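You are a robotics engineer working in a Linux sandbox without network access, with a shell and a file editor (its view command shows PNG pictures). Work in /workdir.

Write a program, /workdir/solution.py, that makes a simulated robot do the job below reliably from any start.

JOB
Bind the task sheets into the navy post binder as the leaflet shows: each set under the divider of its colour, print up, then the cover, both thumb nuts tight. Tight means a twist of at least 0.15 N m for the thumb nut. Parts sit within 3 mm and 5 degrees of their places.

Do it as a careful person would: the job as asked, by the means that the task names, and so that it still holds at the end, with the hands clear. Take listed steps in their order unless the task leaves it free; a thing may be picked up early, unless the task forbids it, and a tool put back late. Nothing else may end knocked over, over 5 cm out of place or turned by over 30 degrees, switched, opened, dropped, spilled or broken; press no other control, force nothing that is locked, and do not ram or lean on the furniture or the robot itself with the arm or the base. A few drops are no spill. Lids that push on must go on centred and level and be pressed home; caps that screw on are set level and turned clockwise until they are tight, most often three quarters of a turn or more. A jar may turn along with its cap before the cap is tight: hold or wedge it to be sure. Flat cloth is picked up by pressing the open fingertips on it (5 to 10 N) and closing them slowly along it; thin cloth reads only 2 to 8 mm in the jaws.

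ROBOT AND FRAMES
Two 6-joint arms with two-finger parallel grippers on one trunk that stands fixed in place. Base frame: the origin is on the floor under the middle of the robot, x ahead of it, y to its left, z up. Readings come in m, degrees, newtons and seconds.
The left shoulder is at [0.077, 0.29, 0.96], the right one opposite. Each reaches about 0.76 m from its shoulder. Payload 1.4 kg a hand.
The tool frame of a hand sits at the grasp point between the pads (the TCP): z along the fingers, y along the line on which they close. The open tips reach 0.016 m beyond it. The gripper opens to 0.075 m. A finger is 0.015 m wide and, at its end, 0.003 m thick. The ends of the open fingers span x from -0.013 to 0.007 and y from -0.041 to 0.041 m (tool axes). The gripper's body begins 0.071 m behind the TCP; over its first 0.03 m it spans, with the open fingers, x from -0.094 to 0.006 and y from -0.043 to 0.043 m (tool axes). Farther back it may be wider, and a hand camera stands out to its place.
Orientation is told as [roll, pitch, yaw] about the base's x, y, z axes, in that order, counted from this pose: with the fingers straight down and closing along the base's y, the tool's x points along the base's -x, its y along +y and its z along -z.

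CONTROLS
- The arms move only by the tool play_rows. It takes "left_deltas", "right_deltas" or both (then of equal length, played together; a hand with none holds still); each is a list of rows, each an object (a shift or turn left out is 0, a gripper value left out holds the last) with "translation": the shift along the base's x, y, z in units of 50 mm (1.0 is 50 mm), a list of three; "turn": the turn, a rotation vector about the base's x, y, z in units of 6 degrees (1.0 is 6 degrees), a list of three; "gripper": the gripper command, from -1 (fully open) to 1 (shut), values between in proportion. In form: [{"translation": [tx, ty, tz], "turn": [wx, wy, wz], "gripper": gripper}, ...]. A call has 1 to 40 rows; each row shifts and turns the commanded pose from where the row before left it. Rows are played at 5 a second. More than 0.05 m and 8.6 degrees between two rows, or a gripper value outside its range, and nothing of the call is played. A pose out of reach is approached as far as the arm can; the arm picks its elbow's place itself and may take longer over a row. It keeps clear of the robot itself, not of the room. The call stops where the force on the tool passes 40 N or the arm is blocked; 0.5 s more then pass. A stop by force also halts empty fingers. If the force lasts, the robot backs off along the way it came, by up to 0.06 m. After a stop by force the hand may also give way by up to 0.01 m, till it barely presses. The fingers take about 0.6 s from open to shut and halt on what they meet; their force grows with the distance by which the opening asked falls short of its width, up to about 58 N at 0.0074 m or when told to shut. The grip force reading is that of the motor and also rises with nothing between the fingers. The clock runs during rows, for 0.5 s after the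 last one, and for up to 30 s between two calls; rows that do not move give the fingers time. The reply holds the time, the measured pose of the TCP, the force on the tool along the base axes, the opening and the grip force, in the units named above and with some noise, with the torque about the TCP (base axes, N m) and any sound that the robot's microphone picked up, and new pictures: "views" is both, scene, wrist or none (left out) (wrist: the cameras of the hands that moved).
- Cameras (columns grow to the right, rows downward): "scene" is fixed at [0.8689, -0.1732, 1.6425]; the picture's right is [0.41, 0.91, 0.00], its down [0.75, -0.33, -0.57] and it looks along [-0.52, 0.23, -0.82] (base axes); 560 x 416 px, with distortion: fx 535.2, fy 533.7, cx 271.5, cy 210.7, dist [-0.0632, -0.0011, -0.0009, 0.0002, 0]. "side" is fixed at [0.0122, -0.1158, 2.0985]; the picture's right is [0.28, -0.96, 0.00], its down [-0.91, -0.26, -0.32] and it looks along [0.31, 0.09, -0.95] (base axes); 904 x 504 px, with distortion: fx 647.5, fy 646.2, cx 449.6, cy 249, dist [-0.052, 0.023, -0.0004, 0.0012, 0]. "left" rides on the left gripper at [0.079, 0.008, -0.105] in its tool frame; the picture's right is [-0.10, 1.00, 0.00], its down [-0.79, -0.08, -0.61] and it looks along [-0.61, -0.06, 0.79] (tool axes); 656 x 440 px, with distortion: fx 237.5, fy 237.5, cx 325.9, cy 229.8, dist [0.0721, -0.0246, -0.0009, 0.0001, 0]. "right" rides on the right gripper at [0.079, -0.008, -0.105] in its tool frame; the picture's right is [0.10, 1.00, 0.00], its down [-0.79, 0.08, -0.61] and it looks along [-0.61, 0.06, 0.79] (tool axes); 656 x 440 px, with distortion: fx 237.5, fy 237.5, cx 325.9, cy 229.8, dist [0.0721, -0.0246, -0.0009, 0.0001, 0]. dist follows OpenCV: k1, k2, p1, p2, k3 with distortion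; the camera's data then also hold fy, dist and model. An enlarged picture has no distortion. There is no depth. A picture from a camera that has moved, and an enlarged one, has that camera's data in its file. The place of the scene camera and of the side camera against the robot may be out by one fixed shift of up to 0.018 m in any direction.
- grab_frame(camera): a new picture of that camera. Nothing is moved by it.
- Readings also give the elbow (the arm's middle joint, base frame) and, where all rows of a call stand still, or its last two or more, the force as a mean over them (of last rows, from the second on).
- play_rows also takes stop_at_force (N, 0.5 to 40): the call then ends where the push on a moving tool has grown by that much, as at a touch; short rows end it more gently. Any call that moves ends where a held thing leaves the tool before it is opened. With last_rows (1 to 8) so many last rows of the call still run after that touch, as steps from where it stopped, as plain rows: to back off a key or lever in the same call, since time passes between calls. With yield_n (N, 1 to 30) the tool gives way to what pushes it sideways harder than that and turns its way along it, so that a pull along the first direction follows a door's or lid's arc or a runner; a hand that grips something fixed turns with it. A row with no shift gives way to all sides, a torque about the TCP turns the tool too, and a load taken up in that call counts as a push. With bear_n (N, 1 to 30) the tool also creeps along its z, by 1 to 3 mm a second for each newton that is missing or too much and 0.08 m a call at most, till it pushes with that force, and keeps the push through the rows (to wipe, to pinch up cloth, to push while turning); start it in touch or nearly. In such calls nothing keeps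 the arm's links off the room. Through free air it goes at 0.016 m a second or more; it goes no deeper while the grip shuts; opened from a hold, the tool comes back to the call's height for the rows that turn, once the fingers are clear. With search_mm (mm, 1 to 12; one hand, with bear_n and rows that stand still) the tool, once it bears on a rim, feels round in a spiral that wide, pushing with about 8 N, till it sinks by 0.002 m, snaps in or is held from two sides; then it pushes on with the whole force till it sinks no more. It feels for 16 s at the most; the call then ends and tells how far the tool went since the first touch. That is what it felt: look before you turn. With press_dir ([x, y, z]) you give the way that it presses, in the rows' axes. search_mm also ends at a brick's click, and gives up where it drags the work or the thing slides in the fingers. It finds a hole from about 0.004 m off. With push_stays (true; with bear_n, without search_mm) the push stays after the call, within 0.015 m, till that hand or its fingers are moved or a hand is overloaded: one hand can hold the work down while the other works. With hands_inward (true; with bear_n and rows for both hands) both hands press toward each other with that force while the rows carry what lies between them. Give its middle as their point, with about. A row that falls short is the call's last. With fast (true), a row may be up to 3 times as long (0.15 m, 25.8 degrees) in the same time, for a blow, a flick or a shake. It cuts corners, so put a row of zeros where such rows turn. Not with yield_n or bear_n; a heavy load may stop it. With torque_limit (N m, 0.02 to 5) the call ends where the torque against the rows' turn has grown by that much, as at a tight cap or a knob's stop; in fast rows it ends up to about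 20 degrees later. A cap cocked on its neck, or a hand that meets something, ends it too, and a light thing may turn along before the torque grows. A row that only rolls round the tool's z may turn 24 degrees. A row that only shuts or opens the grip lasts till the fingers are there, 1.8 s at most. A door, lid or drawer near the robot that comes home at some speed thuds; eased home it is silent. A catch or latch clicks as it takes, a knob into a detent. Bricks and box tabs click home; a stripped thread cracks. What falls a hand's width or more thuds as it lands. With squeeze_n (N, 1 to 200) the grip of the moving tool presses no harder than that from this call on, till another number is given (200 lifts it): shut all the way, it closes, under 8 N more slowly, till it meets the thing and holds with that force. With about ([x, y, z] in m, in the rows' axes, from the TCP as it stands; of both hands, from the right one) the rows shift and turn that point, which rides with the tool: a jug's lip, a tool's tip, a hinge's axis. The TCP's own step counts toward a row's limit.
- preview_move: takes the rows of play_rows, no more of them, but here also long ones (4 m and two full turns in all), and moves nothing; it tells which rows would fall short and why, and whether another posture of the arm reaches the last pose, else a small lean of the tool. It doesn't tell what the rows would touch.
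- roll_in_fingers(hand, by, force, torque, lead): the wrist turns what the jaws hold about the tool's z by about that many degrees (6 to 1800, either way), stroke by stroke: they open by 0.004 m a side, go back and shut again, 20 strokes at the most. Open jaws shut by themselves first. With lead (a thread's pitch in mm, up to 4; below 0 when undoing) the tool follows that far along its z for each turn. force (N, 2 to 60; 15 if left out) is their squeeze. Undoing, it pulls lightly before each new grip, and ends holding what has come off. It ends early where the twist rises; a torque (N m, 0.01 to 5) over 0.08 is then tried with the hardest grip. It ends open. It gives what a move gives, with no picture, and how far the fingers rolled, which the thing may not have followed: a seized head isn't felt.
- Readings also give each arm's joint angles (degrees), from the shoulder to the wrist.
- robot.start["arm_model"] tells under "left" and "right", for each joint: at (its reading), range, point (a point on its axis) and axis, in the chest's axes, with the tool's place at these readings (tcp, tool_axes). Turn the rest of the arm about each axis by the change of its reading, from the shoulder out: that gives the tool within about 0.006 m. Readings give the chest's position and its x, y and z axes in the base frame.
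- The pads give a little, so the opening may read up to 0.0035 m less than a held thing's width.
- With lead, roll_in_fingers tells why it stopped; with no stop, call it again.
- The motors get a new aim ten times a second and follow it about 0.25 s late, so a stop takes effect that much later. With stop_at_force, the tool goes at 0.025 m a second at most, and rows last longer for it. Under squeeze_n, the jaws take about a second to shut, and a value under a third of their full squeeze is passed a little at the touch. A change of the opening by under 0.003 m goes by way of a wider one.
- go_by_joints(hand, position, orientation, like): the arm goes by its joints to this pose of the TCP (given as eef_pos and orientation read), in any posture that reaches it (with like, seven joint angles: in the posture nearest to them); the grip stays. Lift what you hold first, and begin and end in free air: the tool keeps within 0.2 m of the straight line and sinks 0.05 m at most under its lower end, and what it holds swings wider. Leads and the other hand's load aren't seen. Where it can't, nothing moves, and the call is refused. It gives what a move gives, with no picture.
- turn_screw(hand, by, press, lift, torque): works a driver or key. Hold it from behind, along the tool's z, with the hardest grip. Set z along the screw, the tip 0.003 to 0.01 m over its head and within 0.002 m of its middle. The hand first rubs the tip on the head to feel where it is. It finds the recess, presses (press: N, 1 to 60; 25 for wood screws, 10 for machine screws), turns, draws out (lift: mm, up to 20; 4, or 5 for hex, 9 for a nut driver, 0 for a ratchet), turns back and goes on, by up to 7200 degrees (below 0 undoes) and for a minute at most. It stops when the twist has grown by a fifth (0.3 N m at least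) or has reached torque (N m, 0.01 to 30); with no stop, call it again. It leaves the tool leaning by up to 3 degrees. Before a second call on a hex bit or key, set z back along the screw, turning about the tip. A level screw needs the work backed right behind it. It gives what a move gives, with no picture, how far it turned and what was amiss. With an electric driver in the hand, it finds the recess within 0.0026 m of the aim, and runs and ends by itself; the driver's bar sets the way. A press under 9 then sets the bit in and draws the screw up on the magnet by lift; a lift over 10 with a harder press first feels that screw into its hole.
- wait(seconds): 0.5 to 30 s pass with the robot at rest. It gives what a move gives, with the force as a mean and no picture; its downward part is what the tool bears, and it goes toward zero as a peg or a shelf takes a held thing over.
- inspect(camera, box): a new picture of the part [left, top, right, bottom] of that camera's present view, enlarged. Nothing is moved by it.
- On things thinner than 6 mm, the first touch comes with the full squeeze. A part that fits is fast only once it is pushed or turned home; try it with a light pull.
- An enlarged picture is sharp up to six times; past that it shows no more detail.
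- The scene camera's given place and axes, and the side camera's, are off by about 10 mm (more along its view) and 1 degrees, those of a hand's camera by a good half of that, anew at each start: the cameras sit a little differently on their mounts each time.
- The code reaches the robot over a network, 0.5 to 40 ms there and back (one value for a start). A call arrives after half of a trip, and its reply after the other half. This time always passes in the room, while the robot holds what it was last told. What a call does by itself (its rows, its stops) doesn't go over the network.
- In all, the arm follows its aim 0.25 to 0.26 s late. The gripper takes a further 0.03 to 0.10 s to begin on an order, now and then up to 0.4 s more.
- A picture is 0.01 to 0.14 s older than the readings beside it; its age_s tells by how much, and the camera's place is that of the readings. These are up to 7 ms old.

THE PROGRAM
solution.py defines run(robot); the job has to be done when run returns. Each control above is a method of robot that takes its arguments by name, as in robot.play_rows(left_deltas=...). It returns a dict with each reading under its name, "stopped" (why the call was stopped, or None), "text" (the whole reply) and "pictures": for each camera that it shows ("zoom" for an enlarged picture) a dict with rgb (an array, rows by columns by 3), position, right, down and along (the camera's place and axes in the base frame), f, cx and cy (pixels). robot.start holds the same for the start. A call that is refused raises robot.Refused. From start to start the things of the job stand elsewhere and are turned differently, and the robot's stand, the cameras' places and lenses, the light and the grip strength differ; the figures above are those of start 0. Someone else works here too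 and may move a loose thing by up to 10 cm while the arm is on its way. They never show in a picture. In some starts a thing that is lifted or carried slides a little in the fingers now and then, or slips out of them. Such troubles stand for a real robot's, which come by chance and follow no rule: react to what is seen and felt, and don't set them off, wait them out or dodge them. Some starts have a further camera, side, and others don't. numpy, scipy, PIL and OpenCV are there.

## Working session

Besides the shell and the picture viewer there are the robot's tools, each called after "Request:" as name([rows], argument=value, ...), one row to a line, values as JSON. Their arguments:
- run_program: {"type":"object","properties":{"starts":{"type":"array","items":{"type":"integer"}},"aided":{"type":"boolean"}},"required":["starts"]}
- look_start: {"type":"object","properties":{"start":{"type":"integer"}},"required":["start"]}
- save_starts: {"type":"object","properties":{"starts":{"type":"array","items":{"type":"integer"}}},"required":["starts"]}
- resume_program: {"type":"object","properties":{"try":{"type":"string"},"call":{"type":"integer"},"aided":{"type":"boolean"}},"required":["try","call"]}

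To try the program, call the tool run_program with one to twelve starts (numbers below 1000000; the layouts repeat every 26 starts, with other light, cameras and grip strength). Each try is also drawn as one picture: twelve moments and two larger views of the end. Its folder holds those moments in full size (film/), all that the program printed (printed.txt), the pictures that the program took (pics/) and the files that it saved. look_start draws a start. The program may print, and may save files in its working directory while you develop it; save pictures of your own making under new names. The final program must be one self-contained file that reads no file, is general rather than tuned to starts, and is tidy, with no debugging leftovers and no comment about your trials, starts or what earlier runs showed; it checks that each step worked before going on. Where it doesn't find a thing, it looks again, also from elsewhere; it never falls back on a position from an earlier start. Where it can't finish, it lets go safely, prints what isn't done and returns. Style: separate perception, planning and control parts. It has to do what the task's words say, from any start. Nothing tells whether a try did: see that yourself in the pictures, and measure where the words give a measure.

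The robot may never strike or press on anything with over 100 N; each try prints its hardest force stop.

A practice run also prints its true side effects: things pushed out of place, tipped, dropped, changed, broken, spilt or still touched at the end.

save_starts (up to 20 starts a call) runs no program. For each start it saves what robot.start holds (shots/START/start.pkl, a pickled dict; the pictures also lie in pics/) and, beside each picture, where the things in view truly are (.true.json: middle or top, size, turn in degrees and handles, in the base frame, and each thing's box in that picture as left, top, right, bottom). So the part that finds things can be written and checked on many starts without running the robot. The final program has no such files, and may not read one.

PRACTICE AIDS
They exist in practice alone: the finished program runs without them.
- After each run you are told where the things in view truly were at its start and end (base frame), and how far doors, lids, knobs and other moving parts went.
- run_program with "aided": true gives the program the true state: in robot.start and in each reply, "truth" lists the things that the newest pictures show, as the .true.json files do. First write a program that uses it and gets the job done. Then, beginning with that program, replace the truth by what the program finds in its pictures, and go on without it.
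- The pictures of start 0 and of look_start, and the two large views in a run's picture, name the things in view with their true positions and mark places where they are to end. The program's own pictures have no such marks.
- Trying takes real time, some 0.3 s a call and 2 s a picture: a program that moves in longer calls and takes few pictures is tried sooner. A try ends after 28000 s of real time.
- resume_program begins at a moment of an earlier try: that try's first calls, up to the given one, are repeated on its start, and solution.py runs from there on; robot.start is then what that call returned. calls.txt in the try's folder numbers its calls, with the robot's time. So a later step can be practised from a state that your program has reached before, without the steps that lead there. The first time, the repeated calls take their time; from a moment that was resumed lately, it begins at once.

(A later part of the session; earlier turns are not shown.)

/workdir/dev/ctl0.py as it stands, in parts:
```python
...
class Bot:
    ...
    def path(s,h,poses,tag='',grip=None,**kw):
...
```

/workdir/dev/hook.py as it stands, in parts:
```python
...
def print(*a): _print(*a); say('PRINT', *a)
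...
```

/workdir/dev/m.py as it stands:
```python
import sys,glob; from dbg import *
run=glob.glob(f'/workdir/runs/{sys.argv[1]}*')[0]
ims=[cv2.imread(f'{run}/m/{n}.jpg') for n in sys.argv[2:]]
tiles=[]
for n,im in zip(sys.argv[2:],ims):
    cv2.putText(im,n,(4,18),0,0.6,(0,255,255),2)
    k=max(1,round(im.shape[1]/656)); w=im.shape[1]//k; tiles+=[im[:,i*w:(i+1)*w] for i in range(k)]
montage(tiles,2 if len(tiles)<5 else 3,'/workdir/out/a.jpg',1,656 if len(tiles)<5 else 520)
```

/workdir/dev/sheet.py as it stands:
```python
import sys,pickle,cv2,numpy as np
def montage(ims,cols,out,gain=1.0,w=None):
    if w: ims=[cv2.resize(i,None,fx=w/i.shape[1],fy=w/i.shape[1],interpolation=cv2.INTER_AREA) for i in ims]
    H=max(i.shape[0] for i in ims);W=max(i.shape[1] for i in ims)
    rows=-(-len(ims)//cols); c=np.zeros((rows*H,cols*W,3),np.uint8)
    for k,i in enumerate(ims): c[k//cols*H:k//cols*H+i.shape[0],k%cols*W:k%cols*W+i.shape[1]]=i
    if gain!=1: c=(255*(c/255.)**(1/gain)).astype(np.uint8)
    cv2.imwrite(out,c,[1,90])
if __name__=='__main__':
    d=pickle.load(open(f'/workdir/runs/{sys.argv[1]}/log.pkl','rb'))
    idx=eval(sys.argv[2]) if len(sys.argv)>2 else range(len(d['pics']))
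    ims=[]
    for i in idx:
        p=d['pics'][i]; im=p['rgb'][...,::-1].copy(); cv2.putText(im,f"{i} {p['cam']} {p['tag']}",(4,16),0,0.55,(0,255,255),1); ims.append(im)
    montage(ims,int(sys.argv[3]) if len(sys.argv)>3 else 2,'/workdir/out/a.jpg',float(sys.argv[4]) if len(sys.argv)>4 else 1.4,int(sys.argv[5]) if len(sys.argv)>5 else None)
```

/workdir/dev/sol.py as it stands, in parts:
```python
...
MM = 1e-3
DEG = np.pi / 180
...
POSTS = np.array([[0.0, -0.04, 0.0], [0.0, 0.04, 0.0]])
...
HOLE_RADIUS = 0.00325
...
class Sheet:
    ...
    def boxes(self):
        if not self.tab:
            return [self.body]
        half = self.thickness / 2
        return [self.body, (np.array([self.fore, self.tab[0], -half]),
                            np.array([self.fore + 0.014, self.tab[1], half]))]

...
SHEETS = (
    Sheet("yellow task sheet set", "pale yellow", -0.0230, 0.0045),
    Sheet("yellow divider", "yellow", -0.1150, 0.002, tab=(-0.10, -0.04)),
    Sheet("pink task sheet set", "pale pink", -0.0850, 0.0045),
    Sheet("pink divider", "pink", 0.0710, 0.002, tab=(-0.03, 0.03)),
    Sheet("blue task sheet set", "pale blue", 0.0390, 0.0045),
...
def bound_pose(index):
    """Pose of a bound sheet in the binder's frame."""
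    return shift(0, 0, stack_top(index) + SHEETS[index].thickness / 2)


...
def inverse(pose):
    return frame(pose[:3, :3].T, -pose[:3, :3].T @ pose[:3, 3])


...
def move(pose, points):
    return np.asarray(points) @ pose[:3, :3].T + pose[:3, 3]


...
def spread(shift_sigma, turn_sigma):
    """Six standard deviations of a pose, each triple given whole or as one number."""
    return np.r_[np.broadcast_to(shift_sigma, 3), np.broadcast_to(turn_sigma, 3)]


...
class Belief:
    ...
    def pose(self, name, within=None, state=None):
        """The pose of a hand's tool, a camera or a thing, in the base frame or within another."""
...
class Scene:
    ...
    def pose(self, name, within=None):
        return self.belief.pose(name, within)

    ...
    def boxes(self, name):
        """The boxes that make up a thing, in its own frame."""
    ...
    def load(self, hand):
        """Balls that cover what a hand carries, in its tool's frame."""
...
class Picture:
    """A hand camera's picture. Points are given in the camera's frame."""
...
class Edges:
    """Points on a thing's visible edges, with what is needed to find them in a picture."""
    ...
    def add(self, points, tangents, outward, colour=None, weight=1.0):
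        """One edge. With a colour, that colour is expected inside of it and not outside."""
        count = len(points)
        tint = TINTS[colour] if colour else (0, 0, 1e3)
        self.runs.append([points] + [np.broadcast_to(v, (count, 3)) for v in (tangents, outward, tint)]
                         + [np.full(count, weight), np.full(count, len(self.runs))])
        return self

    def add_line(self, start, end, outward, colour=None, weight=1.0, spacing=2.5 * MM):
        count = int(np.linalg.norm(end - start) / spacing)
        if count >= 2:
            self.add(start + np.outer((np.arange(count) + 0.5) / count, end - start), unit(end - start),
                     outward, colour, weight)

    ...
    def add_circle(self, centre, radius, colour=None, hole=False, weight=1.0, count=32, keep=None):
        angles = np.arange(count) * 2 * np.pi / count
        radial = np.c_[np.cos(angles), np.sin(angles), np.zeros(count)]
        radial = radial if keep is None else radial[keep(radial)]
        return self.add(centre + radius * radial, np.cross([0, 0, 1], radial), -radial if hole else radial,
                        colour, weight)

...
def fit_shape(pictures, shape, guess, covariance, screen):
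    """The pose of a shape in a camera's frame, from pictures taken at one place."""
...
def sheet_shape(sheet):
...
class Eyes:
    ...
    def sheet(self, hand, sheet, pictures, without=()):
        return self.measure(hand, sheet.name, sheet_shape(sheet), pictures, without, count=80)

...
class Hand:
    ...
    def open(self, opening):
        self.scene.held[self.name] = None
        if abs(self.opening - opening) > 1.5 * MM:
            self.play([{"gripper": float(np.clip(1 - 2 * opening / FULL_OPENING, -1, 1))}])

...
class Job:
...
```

```bash
cd /workdir; for s in 108 110; do echo == $s; grep -v "> look_at\|= True $\|let_nut_go" runs/019_start$s/log.txt | grep -B16 -A3 -m1 "binder is not to be found" | cut -c1-170;  grep -v "> look_at\|= True $\|let_nut_go" runs/019_start$s/log.txt | awk '/> fasten 0/{f=1} f' | grep -B14 -m1 "> find left binder" | cut -c1-170; done
```

```text
== 108
 648  836.7      = False 
 648  836.7     > hint binder
 650  836.7      = . 
 651  845.8     > find_binder left
 652  845.8      m189 left navy binder cover: False 0.45 374 d [-6.  16.6  2.9 -0.   0.6 -2.3]
 652  845.8      m190 left navy binder cover: False 0.48 400 d [  4.  -12.2   1.    0.   -0.5  -2.5]
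 652  845.8      = False 
 652  845.8     > hint binder
 654  845.8      = . 
 654  845.8      = False 
 654  845.8     > hint binder
 656  845.8      = . 
 656  845.8      = False 
 656  845.8     > hint binder
 658  845.8      = . 
 658  845.8      = False 
 658  845.8     ! the binder is not to be found
 658  845.8    ! the binder is not to be found
 658  845.8   ! the binder is not to be found
 658  845.8  PRINT Trying again: the binder is not to be found.
 631  805.3    nut [-0.4  0.3  6.3] F [-1.0, 1.3, 2.0] T [-0.03, 0.02, -0.03]
 632  806.0    nut [-0.   0.1  3.6] F [-0.3, -0.6, 1.7] T [-0.03, 0.07, -0.01]
 633  806.7    nut [ 0.  -0.1  1.5] F [-1.0, 1.6, 0.5] T [-0.01, 0.0, -0.02]
 634  807.4    nut [ 0.3 -0.3 -1. ] F [-1.6, 0.2, 1.1] T [-0.06, 0.02, -0.02]
 635  808.1    nut [-1.7  0.1 -3.8] F [6.2, 4.3, 2.0] T [0.05, 0.11, -0.04]
 637  808.1    m181 left thumb nut 2: True 0.91 158 d [-0.   0.1 -0.   0.5 -0.2  0. ]
 637  808.1    m182 left navy binder cover: True 1.00 153 d [-1.4  0.5 -0.4 -0.2 -0.1 -0.1]
 637  808.1    nut [-0.2 -0.2 -3.5] F [6.2, 4.3, 2.0] T [0.05, 0.11, -0.04]
 637  808.1    > stroke thumb nut 2 . [0.449, 0.496, 0.788]
 640  813.9    m183 left thumb nut 2: True 0.95 162 d [-0.1  0.   0.3  0.7  1.1  0. ]
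 640  813.9    m184 left navy binder cover: True 0.89 379 d [-5.6 -0.2 -0.4  0.1 -1.2  0.1]
 640  813.9    nut [ 6.7  0.7 -4.3] F [6.6, 1.5, 4.7] T [-0.2, 0.33, 0.05]
 646  836.7    m185 left thumb nut 2: True 0.95 162 d [-0.2  0.2  0.2  2.3  3.2  0. ]
 646  836.7    m186 left navy binder cover: False 0.20 217 d [-3.5 -0.9  0.3 -0.1  0.5 -0.4]
 646  836.7    > find left binder
== 110
 599  778.7      = False 
 599  778.7     > hint binder
 601  778.7      = . 
 602  788.5     > find_binder left
 603  788.5      = False 
 603  788.5     > hint binder
 605  788.5      = . 
 606  793.6     > find_binder left
 607  793.6      = False 
 607  793.6     > hint binder
 609  793.6      = . 
 610  799.5     > find_binder left
 611  799.5      = False 
 611  799.5     > hint binder
 614  806.1     > find_binder left
 615  806.1      = False 
 615  806.1     ! the binder is not to be found
 615  806.1    ! the binder is not to be found
 615  806.1   ! the binder is not to be found
 615  806.1  PRINT Trying again: the binder is not to be found.
 583  747.5    nut [ 0.8 -0.3  4.1] F [-4.8, -3.4, 0.6] T [0.05, 0.01, -0.02]
 584  748.2    nut [ 0.2 -0.6  3.1] F [-3.1, -1.9, 0.4] T [-0.02, 0.04, 0.0]
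 585  749.0    nut [-0.1  0.   0.6] F [-3.6, -2.5, 0.4] T [-0.02, 0.0, 0.02]
 586  749.7    nut [ 0.1 -0.  -1.7] F [0.3, -0.2, 1.6] T [-0.01, 0.06, -0.03]
 587  750.4    nut [ 0.3 -0.1 -3.9] F [-2.0, -1.3, 1.2] T [0.1, -0.02, -0.08]
 589  750.4    m168 left thumb nut 2: True 0.94 136 d [-0.2 -0.   0.2  0.1 -0.4  0. ]
 589  750.4    m169 left navy binder cover: True 1.00 134 d [ 0.5 -0.1 -0.7 -0.2  0.1 -0.3]
 589  750.4    nut [ 0.2 -0.  -3.2] F [-2.0, -1.3, 1.2] T [0.1, -0.02, -0.08]
 589  750.4    > stroke thumb nut 2 . [0.391, 0.5, 0.788]
 592  756.2    m170 left thumb nut 2: True 0.94 134 d [-0.   0.   0.1  0.8  0.8 -0. ]
 592  756.2    m171 left navy binder cover: True 0.89 321 d [-4.   0.2 -2.8 -0.2 -1.3 -0.3]
 592  756.2    nut [ 4.   1.1 -2.7] F [4.7, 1.1, 3.9] T [0.07, -0.21, 0.05]
 598  778.7    m172 left thumb nut 2: True 0.98 136 d [-0.2 -0.1  0.  -0.6  4.9 -0.1]
 598  778.7    m173 left navy binder cover: False 0.04 212 d [-0.4  0.2  0.1  0.1  0.   0.2]
 598  778.7    > find left binder
```

```bash
cd /workdir; python3 dev/m.py 019_start108 182 184
```

```text
(no output)
```

View /workdir/out/a.jpg

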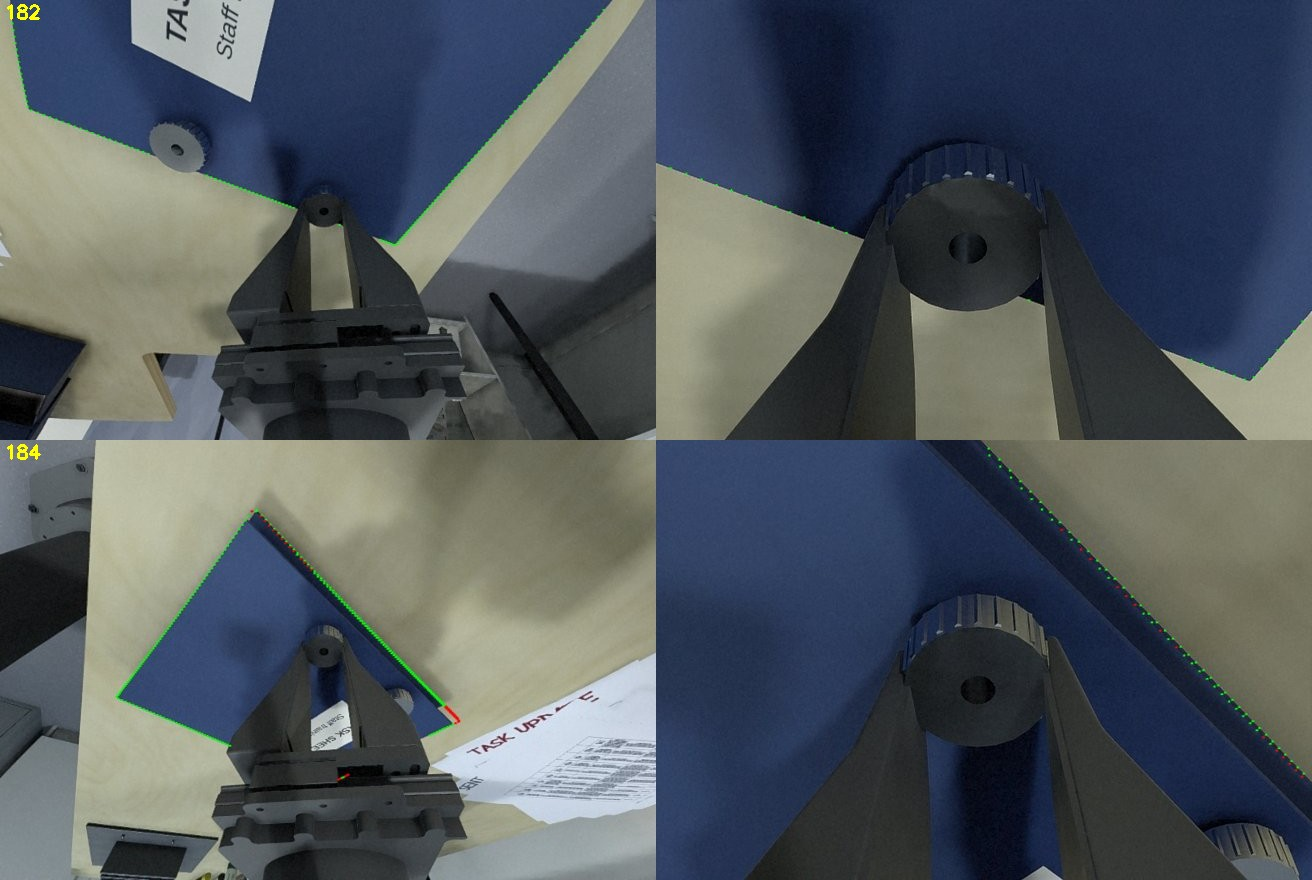

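```bash
cd /workdir; for s in 101 103 104; do echo == $s; grep -v "> look_at\|= True $\|watch_posts" runs/019_start$s/log.txt | grep -B30 -A0 -m1 "PRINT" | cut -c1-150 | grep -v "holes" ; done; grep -v "> look_at\|= True $\|watch_posts" runs/019_start109/log.txt | sed -n '28,50p' | cut -c1-150;  grep -v "> look_at\|= True $\|watch_posts" runs/019_start111/log.txt | grep -B4 -A12 -m1 "PRINT" | cut -c1-150
```

```text
== 101
 168  221.1    m48 left pink divider: True 0.94 475 d [ 0.3 -0.2 -0.  -0.2 -0.1 -0. ]
 168  221.1   > release_sheet pink divider
 171  228.8   > flatten pink divider
 173  228.8    m49 left pink divider: True 0.88 544 d [ 1.2 -2.6  3.5  0.2  1.1  0. ]
 173  228.8    m50 left binder: True 0.88 393 d [-1.  2.  0. -0. -0. -0.]
 173  228.8    > press_stack
 174  231.5     > shut
 175  232.4      = True left 0.0
 181  241.3     m51 left binder: True 0.89 384 d [-2.4 -0.4  1.  -0.   0.2  0.1]
 183  241.3    m52 left pink divider: True 0.86 518 d [ 1.1 -2.4  3.3  0.1  1.2  0. ]
 183  241.3    m53 left binder: True 0.89 385 d [-0.1  0.  -0.2 -0.   0.  -0. ]
 183  241.3    > press_stack
 184  244.1     > shut
 185  244.8      = True left 0.0
 191  253.6     m54 left binder: True 0.88 386 d [-2.2 -0.6  0.9 -0.1  0.3  0.1]
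 193  253.6    m55 left pink divider: True 0.84 522 d [ 1.  -2.1  3.2  0.3  1.1 -0. ]
 193  253.6    m56 left binder: True 0.90 386 d [-0.2  0.4 -0.2 -0.   0.  -0. ]
 193  253.6    > press_stack
 194  256.3     > shut
 195  257.0      = True left 0.0
 198  263.4    ! the pink divider does not lie flat
 198  263.4   ! the pink divider does not lie flat
 198  263.4  PRINT Trying again: the pink divider does not lie flat.
== 103
 220  302.9    m64 left blue divider: True 0.96 475 d [-0.3 -1.9  0.1 -0.2 -0.1  0.3]
 220  302.9   > release_sheet blue divider
 223  310.3   > flatten blue divider
 225  310.3    m65 left blue divider: True 0.94 525 d [ 0.8 -1.4  4.9 -0.2  2.  -0.2]
 225  310.3    m66 left binder: True 0.82 352 d [ 0.4  0.9 -0.4  0.1  0.1  0.1]
 225  310.3    > press_stack
 226  313.1     > shut
 227  314.1      = True left 0.0
 233  325.3     m67 left binder: True 0.89 325 d [-2.3 -0.7  1.3  0.2  0.1 -0.2]
 235  325.3    m68 left blue divider: True 0.92 467 d [ 0.6 -1.   4.2 -0.5  1.9 -0.1]
 235  325.3    m69 left binder: True 0.86 325 d [-0.1 -0.1  0.2 -0.1  0.1  0. ]
 235  325.3    > press_stack
 236  330.0     > shut
 237  330.8      = True left 0.0
 243  342.0     m70 left binder: True 0.94 333 d [-1.2  0.4  0.3  0.5 -0.  -0.1]
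 245  342.0    m71 left blue divider: True 0.94 474 d [ 0.6 -1.1  4.3 -0.7  1.9 -0.1]
 245  342.0    m72 left binder: True 0.90 332 d [-0.1 -0.3  0.3 -0.1  0.1  0. ]
 245  342.0    > press_stack
 246  344.6     > shut
 247  345.3      = True left 0.0
 250  353.0    ! the blue divider does not lie flat
 250  353.0   ! the blue divider does not lie flat
 250  353.0  PRINT Trying again: the blue divider does not lie flat.
== 104
 189  258.1  > bind_sheet blue task sheet set
 189  258.1   > take_sheet blue task sheet set
 192  264.6    m54 right sorter: True 0.85 715 d [-0.1  0.3 -0.4  0.2  0.1 -0.4]
 192  264.6    m55 right blue task sheet set: True 0.96 186 d [-0.   0.1 -0.1  0.  -0.1  0. ]
 195  268.8    > shut 0.0027999999999999995 0.006
 196  269.7     = True right 4.0
 197  271.8   > present_sheet blue task sheet set
 200  277.3    m56 left blue task sheet set: True 0.95 435 d [-1.1 -0.6  0.8 -0.2  0.2  0.2]
 200  277.3    m57 left binder: True 0.92 368 d [ 0.1  0.1 -0.1  0.1 -0.1 -0. ]
 200  277.3   > thread blue task sheet set
 203  280.8    m58 left blue task sheet set: True 0.97 415 d [ 2.2  3.8  0.5 -0.1  0.2 -0.1]
 215  288.6    m59 left blue task sheet set: True 0.92 385 d [ 0.2 -2.2  1.5  1.1  0.4 -0.1]
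 215  288.6   > release_sheet blue task sheet set
 218  296.0   > flatten blue task sheet set
 220  296.0    m60 left blue task sheet set: True 0.87 442 d [ 0.4 -3.3  7.   0.6  2.5 -0.1]
 220  296.0    m61 left binder: True 0.86 402 d [-0.5  2.8 -0.1 -0.  -0.  -0. ]
 220  296.0    ! the blue task sheet set lies beside the posts
 220  296.0   ! the blue task sheet set lies beside the posts
 220  296.0  PRINT Trying again: the blue task sheet set lies beside the posts.
  24   20.2  snap bind_sheet
  24   20.2  > bind_sheet yellow task sheet set
  24   20.2    > turn_binder
  28   28.1     m15 left binder: True 0.87 328 d [-2.8  1.3 -1.4  0.1  0.3 -0.2]
  30   29.7     m16 left binder: True 0.75 312 d [-0.9  0.4  0.   0.1  0.   0. ]
  31   31.2     > shut 0.002 0.006500000000000001
  32   32.1      = False left 0.0
  32   32.1     ! the fingers missed the post
  32   32.1    ! the fingers missed the post
  32   32.1   ! the fingers missed the post
  32   32.1  PRINT Trying again: the fingers missed the post.
  32   32.1  > back_off
  34   34.4  snap bind_sheet
  34   34.4  > bind_sheet yellow task sheet set
  34   34.4    > turn_binder
  37   38.0     m17 left binder: True 0.83 324 d [ 0.8  0.6  0.6 -0.   0.2  0. ]
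  39   39.7     m18 left binder: True 0.82 315 d [ 0.6  0.7 -1.1 -0.1 -0.   0.1]
  40   41.4     > shut 0.002 0.006500000000000001
  41   42.3      = False left 0.0
  41   42.3     ! the fingers missed the post
  41   42.3    ! the fingers missed the post
  41   42.3   ! the fingers missed the post
  41   42.3  PRINT Trying again: the fingers missed the post.
  80  113.7    m27 right sorter: True 0.73 1078 d [-3.7 -2.4 -3.4 -0.5  0.7 -0.3]
  80  113.7    m28 right yellow divider: False 0.59 233 d [ 0.1  0.7 -0.3 -0.1 -0.2  0.1]
  80  113.7    ! the yellow divider is not where it was
  80  113.7   ! the yellow divider is not where it was
  80  113.7  PRINT Trying again: the yellow divider is not where it was.
  80  113.7  > back_off
  80  113.7  snap bind_sheet
  80  113.7  > bind_sheet yellow divider
  80  113.7   > find_sheet yellow divider
  82  116.5    m29 right yellow divider: True 0.60 309 d [ 1.4 -3.3 -0.6  0.2 -0.8  1. ]
  82  116.5   > take_sheet yellow divider
  84  118.7    m30 right sorter: True 0.74 1098 d [-2.5 -0.3 -1.9 -0.3  0.4  0.1]
  84  118.7    m31 right yellow divider: True 0.71 245 d [-3.4 -2.  -1.  -0.  -0.   1. ]
  87  122.9    > shut 0.00030000000000000014 0.0035
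  88  123.6     = True right 1.3
  89  129.1   > present_sheet yellow divider
  92  138.4    m32 left yellow divider: True 0.98 487 d [ 6.7  2.5 -6.8  0.3 -0.  -1.6]
```

```bash
cd /workdir; python3 - <<'EOF'
import sys; sys.path.insert(0,'dev')
import cv2, numpy as np
from sheet import montage
t=[]
for r,n in (('101',52),('103',68),('104',60)):
    im=cv2.imread(f'runs/019_start{r}/m/{n}.jpg'); cv2.putText(im,r,(4,18),0,0.6,(0,255,255),2); t+=[im[:,:656],im[:,656:]]
montage(t,2,'out/a.jpg',1,656)
t=[cv2.imread(f'runs/019_start109/m/{n}.jpg') for n in (7,16)]
montage([t[0][:,:656],t[0][:,656:],t[1],cv2.imread('runs/019_start111/m/28.jpg')],2,'out/b.jpg',1,656)
EOF
```

```text
(no output)
```

View /workdir/out/a.jpg

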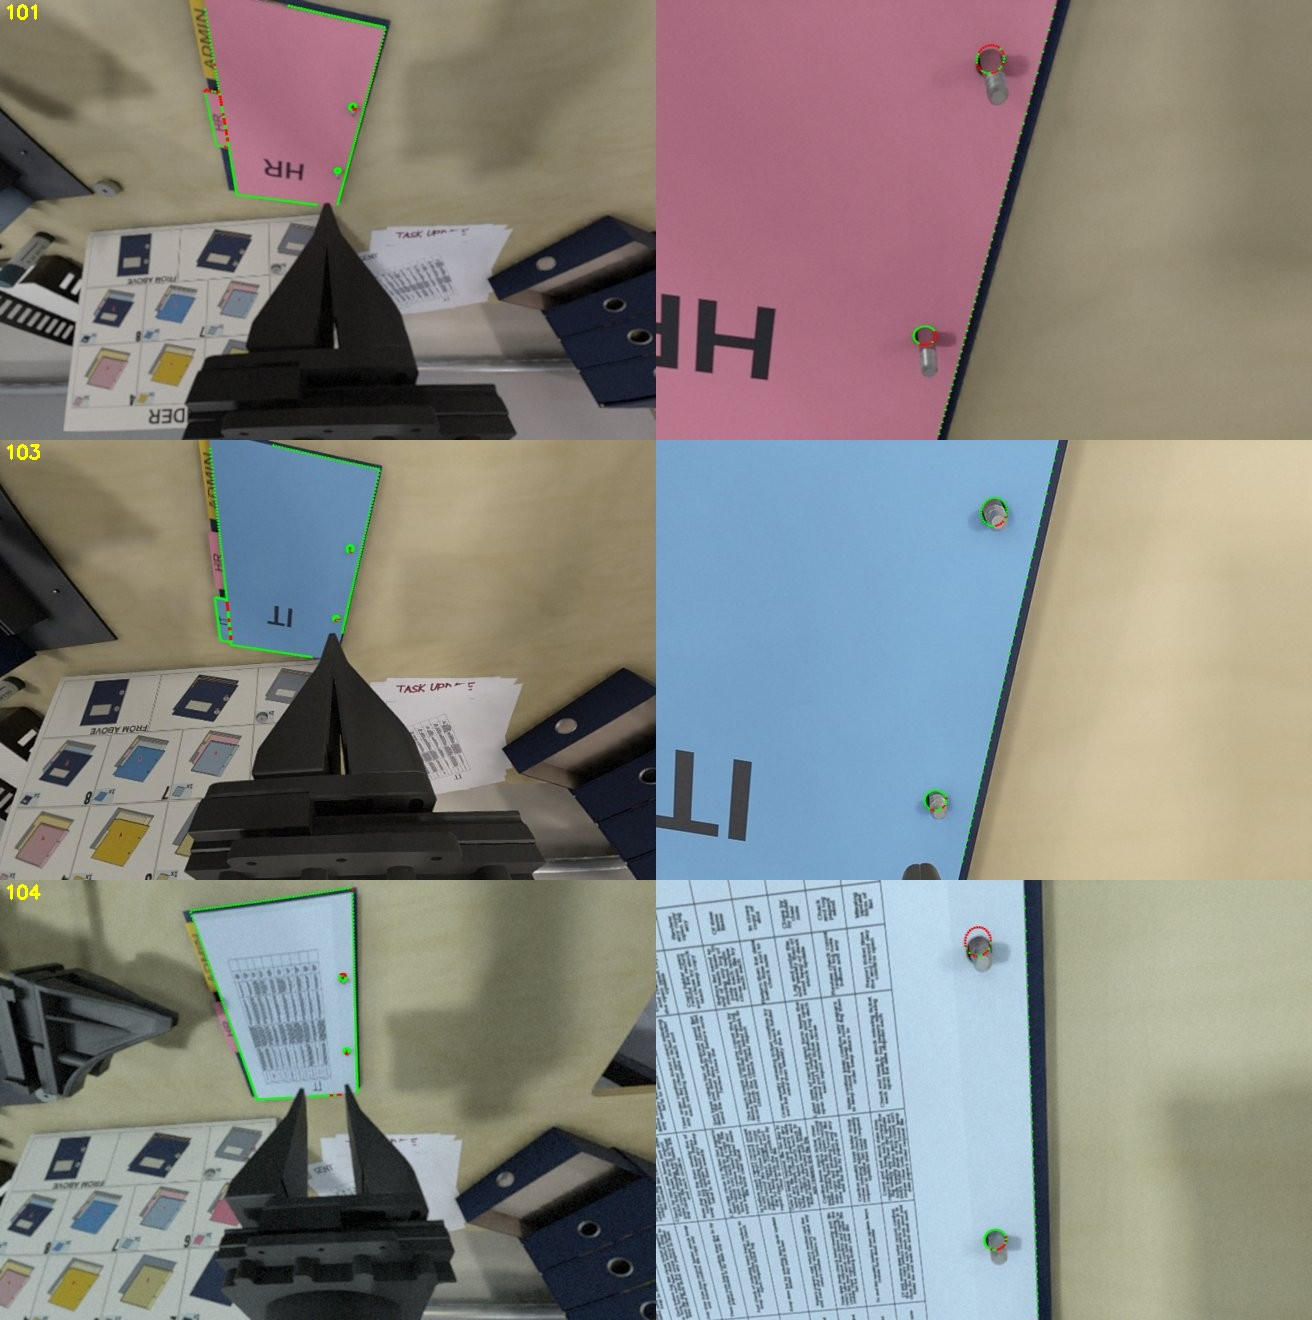

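View /workdir/out/b.jpg

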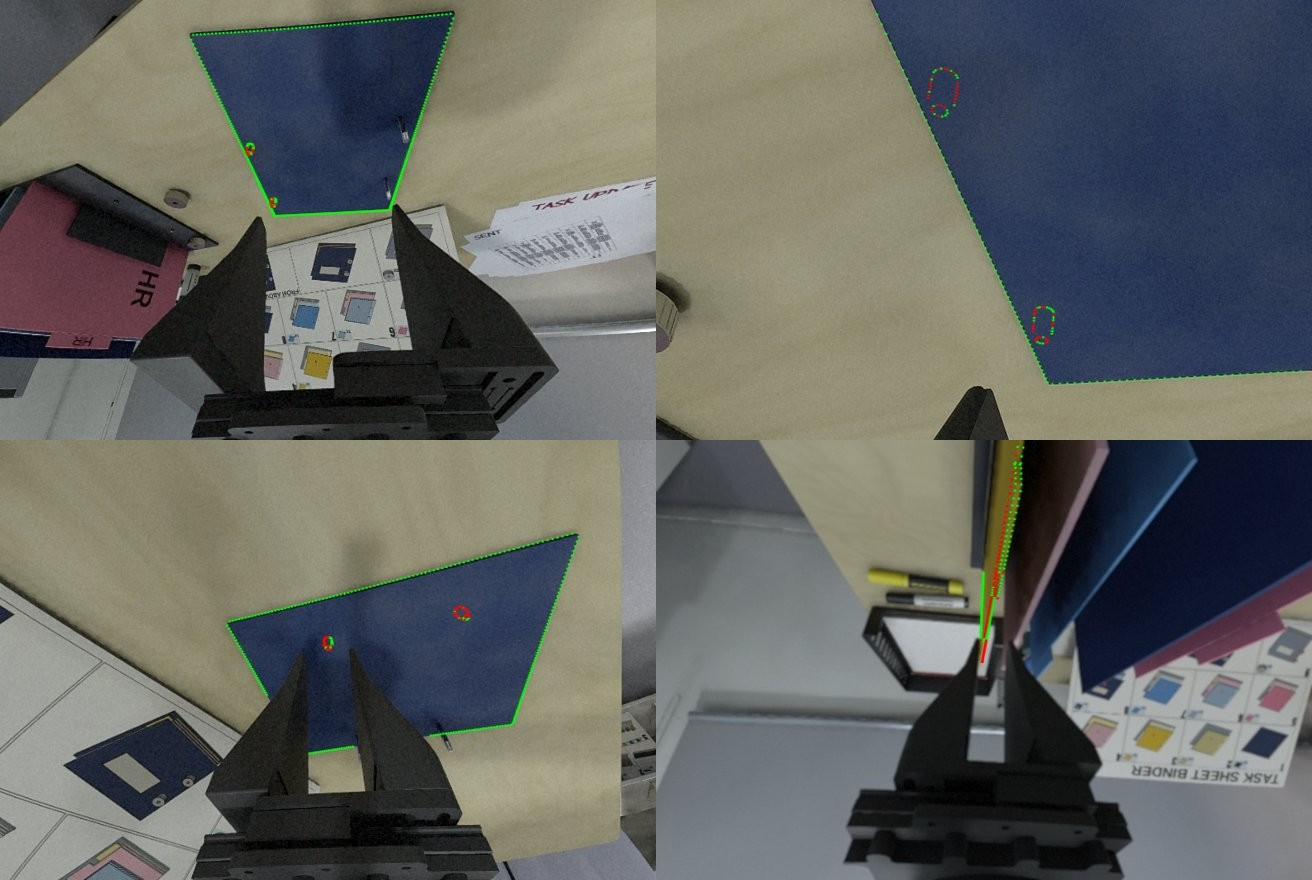

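```bash
cd /workdir; ls runs/019_start104/pics | sed -n '1,8p;60,64p'; ls runs/019_start104/snap; cat runs/019_start104/pics/*zoom.json | head -c 600; echo; grep -v "> look_at\|= True $" runs/019_start102/log.txt | grep -A1 "find_nuts\|> find_nut" | head -12 | cut -c1-200; grep -B3 -A2 "STOP" runs/019_start100/log.txt | cut -c1-200;  grep "desk left" -A1 runs/019_start10[25]/log.txt | grep "=" | cut -c1-150
```

```text
000_left.json
000_left.png
000_right.json
000_right.png
000_scene.json
000_scene.png
000_side.json
000_side.png
064_left.png
066_left.json
066_left.png
067_zoom.json
067_zoom.png
117.pkl
155.pkl
189.pkl
220.pkl
222.pkl
224.pkl
226.pkl
228.pkl
230.pkl
24.pkl
87.pkl
start.pkl
{"position": [0.2363, 0.1171, 1.0776], "right": [0.102, 0.9948, 0.0008], "down": [0.7822, -0.0807, 0.6178], "along": [0.6146, -0.0624, -0.7864], "f": 663.6, "cx": 325.0, "cy": 218.3, "age_s": 0.035}{"position": [0.1853, -0.4676, 1.1092], "right": [-0.0941, 0.9955, -0.0085], "down": [0.7882, 0.0798, 0.6101], "along": [0.6081, 0.0508, -0.7923], "f": 662.8, "cx": 331.7, "cy": 226.4, "age_s": 0.031}{"position": [0.2363, 0.1171, 1.0776], "right": [0.102, 0.9948, 0.0008], "down": [0.7822, -0.0807, 0.6179], "along": [0.6147, -0.0624, -0.7863], "f": 1432.5, "cx": -280.8, "cy": 310.0, "age_s": 0.033}{"
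  11    7.6   > find_nuts left pic
  13    7.6    = None [('thumb nut 1', array([644.2, 471.9, 760.9,  11.4,  26.9,  36.8])), ('thumb nut 2', array([347.8,  15.7, 759.2, -60.5,   1.8, 169.4]))]
--
  16   15.0   > find_nuts left pic
  16   15.0    = None [('thumb nut 1', array([643.3, 472.2, 760.9,  11.3,  26.9,  36.8])), ('thumb nut 2', array([347.2,  15.8, 759.2, -60.5,   1.7, 169.4]))]
--
 251  347.4    > find_nut
 251  347.4     = thumb nut 1 
--
 251  347.4    > find_nut
 251  347.4     = thumb nut 1 
--
 106  146.3     = True right 3.8
 107  151.7   > watch_posts
 107  151.7   > present_sheet pink task sheet set
 108  156.9    STOP play_rows stopped in row 21 (right hand): the held thing left the tool; the commanded pose is now the measured one
 108  156.9    ! the pink task sheet set slipped out of the fingers
 108  156.9   ! the pink task sheet set slipped out of the fingers
runs/019_start102/log.txt-  11    7.6    = (np.float64(0.27500000000000013), np.float64(0.6050000000000004)) 
runs/019_start102/log.txt-  16   15.0    = (np.float64(0.28000000000000014), np.float64(0.6050000000000004)) 
runs/019_start105/log.txt-  11    8.4    = (np.float64(0.3250000000000002), np.float64(0.6400000000000005)) 
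runs/019_start105/log.txt-  16   16.0    = (np.float64(0.3250000000000002), np.float64(0.6350000000000005)) 
```

```bash
cd /workdir/dev; cat > bench.py <<'EOF'
from dbg import *
import os, re
def pic_data(run,n):
    f=glob.glob(f'{run}/pics/{n:03d}_*.png')[0]; d=json.load(open(f[:-4]+'.json')); d['rgb']=cv2.imread(f)[...,::-1].copy(); return f.split('_')[-1][:-4],d
class Replay:
    """Hands out the recorded pictures, from call n on."""
    def __init__(s,run,n=1,start=None): s.run=run; s.n=n; s.start=start or pickle.load(open(f'{run}/snap/start.pkl','rb'))
    def _next(s,**a): k,d=pic_data(s.run,s.n); s.n+=1; return {'pictures':{k:d}}
    grab_frame=inspect=_next
    class Refused(Exception): pass
def set_state(job,sc,b):
    job.belief.__dict__.update({k:v for k,v in b.items() if k!='arms'}); job.scene.__dict__.update({k:v for k,v in sc.items() if k!='belief'}); job.scene.filed=[s for s in SHEETS if s.name in sc['filed']]
def job_at(run,call):
    sc,b,wood,hands,_,_,more=pickle.load(open(f'{run}/snap/{call}.pkl','rb')); job=Job(Replay(run,call+1)); set_state(job,sc,b); job.eyes.wood=wood; return job
def snaps(run,name): return [int(l.split()[0]) for l in open(f'{run}/log.txt') if l.strip().endswith('snap '+name)]
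def runs(p): return sorted(glob.glob(f'/workdir/runs/{p}*'))
EOF
cat > b1.py <<'EOF'
from bench import *
def top_shape(sheet,creases=0):
    def shape(eye):
        edges=Edges(); z=sheet.thickness/2
        for low,high in sheet.boxes:
            c=np.array([[low[0],low[1],z],[high[0],low[1],z],[high[0],high[1],z],[low[0],high[1],z]])
            for a,b,o in zip(c,np.roll(c,-1,0),[(0,-1,0),(1,0,0),(0,1,0),(-1,0,0)]):
                o=np.array(o,float)
                if (eye-a)@o<0: edges.add_line(a,b,o+[0,0,1],sheet.colour)
                elif creases: edges.add_line(a,b,o+[0,0,1],None,creases)
        for post in POSTS: edges.add_circle(post+[0,0,z],HOLE_RADIUS,sheet.colour,hole=True,weight=2)
        return edges,[(np.eye(4),b) for b in sheet.boxes]
    return shape
out=[]
for run in runs('019'):
    done=set()
    for call in snaps(run,'bind_sheet')+snaps(run,'fasten')[:1]:
        job=job_at(run,call); sc=job.scene
        if sc.bound==0 or sc.bound in done: continue
        done.add(sc.bound); sheet=SHEETS[sc.bound-1]
        n=max(int(f.split('/')[-1][:3]) for f in glob.glob(f'{run}/pics/*_zoom.png') if int(f.split('/')[-1][:3])<=call)
        if call-n>1: continue
        pics=[Picture(pic_data(run,k)[1],job.eyes.wood['left']) for k in (n-1,n)]
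        row=[]
        place=bound_pose(sc.bound-1); cam=sc.pose('binder','left camera'); back=inverse(sc.pose('left camera'))
        screen=job.eyes.screen('left',[sheet.name,'binder']); screen.boxes+=[(cam,b) for b in sc.boxes('binder')[1:]]
        for shape in (sheet_shape(sheet),top_shape(sheet),top_shape(sheet,.5)):
            fit=fit_shape(pics,shape,cam@place,2*np.diag(spread((1*MM,1*MM,5*MM),(1*DEG,2.5*DEG,1*DEG))**2),screen)
            m=move(inverse(cam)@fit.pose,POSTS)-move(place,POSTS); row+=[fit.share,np.abs(m[:,:2]).max()*1e3,m[:,2].mean()*1e3]
        out.append(row)
        if np.abs(np.array(row)[2::3]).max()>2.2: print(run[-3:],sc.bound,np.array(row).round(1))
out=np.array(out); print(len(out)); print(out.mean(0)); print(out.std(0)); print(out.min(0))
EOF
export OMP_NUM_THREADS=1 OPENBLAS_NUM_THREADS=1; time python3 b1.py
```

```text
101 4 [0.2 2.5 3.9 0.1 2.3 1.8 0.1 2.2 3.2]
102 2 [ 0.3  0.7 -1.9  0.2  0.4 -2.9  0.2  0.9 -1.7]
103 6 [ 0.1  0.6  6.4  0.2  5.5 13.9  0.2  5.4 14.2]
104 2 [0.7 1.3 0.1 0.7 1.3 2.3 0.7 1.3 0.3]
104 3 [ 0.7  4.  -7.5  0.5  4.1 -9.5  0.5  4.1 -9.5]
105 2 [ 1.   3.3 41.9  0.7  2.  32.6  0.6  2.1 33.9]
105 5 [ 0.7  2.3 13.   0.6  0.2 13.6  0.6  3.5 18. ]
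105 6 [ 0.6  1.8  3.1  0.6  2.5 -0.1  0.6  2.1  0.8]
106 2 [ 0.6  6.3 20.7  0.9  1.  43.7  0.3  3.8 -7.5]
106 3 [0.6 2.1 6.1 0.6 1.8 6.9 0.6 2.2 6.1]
106 7 [  0.7   2.2 -16.6   0.7   3.7 -12.7   0.7   3.4 -12.2]
107 5 [ 0.7  3.2 13.6  0.6  3.1 16.1  0.6  3.1 16.1]
108 1 [  0.4   2.  -27.9   0.2   0.9 -10.1   0.3   2.3 -27.1]
108 2 [ 0.6  0.6 -1.8  0.6  0.7 -3.8  0.7  0.6 -1.9]
108 5 [ 0.7  2.5  9.6  0.5  2.7 12.2  0.5  3.  12.5]
108 6 [0.9 0.6 9.6 0.9 0.2 9.2 0.9 0.7 9.8]
110 6 [ 0.7  3.4  7.2  0.6  3.5  4.2  0.6  3.1 12. ]
111 2 [ 0.9  3.7 40.2  1.   3.7 40.2  0.4  5.3 22.9]
19
[0.61 2.33 6.25 0.56 2.16 8.26 0.51 2.65 4.7 ]
[ 0.23  1.42 16.01  0.24  1.46 15.59  0.2   1.38 13.61]
[  0.1    0.56 -27.91   0.13   0.19 -12.74   0.14   0.57 -27.05]
real	0m14.207s
user	0m13.764s
sys	0m0.228s
```

```bash
cd /workdir; ls runs/019_start104/pics/*.png | xargs -n1 basename | tr '\n' ' ' | cut -c1-900; echo; grep -n "grab\|inspect" runs/019_start104/calls.txt | cut -d' ' -f1,4 | cut -d: -f2 | tr '\n' ' ' | cut -c1-700
```

```text
000_left.png 000_right.png 000_scene.png 000_side.png 001_left.png 002_zoom.png 003_right.png 004_zoom.png 005_left.png 006_left.png 007_zoom.png 008_zoom.png 011_left.png 012_zoom.png 013_zoom.png 014_zoom.png 017_left.png 018_zoom.png 019_left.png 020_zoom.png 022_right.png 025_right.png 026_right.png 027_zoom.png 032_left.png 034_left.png 048_left.png 050_left.png 053_left.png 064_left.png 066_left.png 067_zoom.png 071_right.png 080_left.png 081_zoom.png 083_left.png 084_zoom.png 096_left.png 097_zoom.png 103_left.png 104_zoom.png 108_right.png 115_left.png 116_zoom.png 119_left.png 120_zoom.png 132_left.png 133_zoom.png 137_left.png 138_zoom.png 142_right.png 151_left.png 152_zoom.png 154_left.png 155_zoom.png 174_left.png 175_zoom.png 180_left.png 181_zoom.png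 184_right.png 192_left.png 193_zoom.png 196_left.png 197_zoom.png 211_left.png 212_zoom.png 217_left.png 218_zoom.png 221_ri

1 grab_frame 2 inspect 3 grab_frame 4 inspect 5 grab_frame 6 grab_frame 7 inspect 8 inspect 10 grab_frame 11 inspect 12 inspect 13 inspect 15 grab_frame 16 inspect 17 grab_frame 18 inspect 20 grab_frame 22 grab_frame 23 grab_frame 24 inspect 28 grab_frame 30 grab_frame 40 grab_frame 42 grab_frame 44 grab_frame 53 grab_frame 55 grab_frame 56 inspect 59 grab_frame 66 grab_frame 67 inspect 69 grab_frame 70 inspect 81 grab_frame 82 inspect 86 grab_frame 87 inspect 90 grab_frame 96 grab_frame 97 inspect 99 grab_frame 100 inspect 111 grab_frame 112 inspect 116 grab_frame 117 inspect 120 grab_frame 127 grab_frame 128 inspect 130 grab_frame 131 inspect 149 grab_frame 150 inspect 154 grab_frame 155 i
```

```bash
cd /workdir/dev; python3 - <<'EOF'
s=open('bench.py').read()
s=s.replace("""def pic_data(run,n):
    f=glob.glob(f'{run}/pics/{n:03d}_*.png')[0];""","""import functools
@functools.cache
def pic_files(run):
    calls=[int(l.split()[0]) for l in open(f'{run}/calls.txt') if 'grab_frame' in l or 'inspect' in l]
    files=sorted((f for f in glob.glob(f'{run}/pics/*.png') if not os.path.basename(f).startswith('000_')),key=lambda f:int(os.path.basename(f).split('_')[0]))
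    return dict(zip(calls,files))
def pic_data(run,n):
    f=pic_files(run)[n];""")
open('bench.py','w').write(s)
s=open('b1.py').read()
s=s.replace("""n=max(int(f.split('/')[-1][:3]) for f in glob.glob(f'{run}/pics/*_zoom.png') if int(f.split('/')[-1][:3])<=call)""","n=max(k for k,f in pic_files(run).items() if k<=call and 'zoom' in f)")
open('b1.py','w').write(s)
EOF
export OMP_NUM_THREADS=1 OPENBLAS_NUM_THREADS=1; time python3 b1.py
```

```text
101 1 [1.  1.4 2.  1.  1.5 2.4 1.  1.6 2.5]
101 3 [1.  1.3 2.  1.  1.4 2.2 1.  1.5 2.3]
104 5 [0.9 3.4 6.9 1.  0.9 1.8 1.  0.9 1.8]
106 4 [0.9 2.1 2.8 1.  0.8 1.2 0.9 0.8 1.2]
107 4 [0.9 0.8 2.8 0.9 0.8 2.7 0.9 0.8 2.7]
64
[0.97 1.05 1.32 0.98 1.02 1.35 0.97 1.02 1.35]
[0.03 0.45 0.9  0.03 0.21 0.5  0.03 0.2  0.5 ]
[ 0.86  0.46 -0.16  0.87  0.64  0.04  0.88  0.66  0.17]
real	0m35.602s
user	0m35.146s
sys	0m0.352s
```

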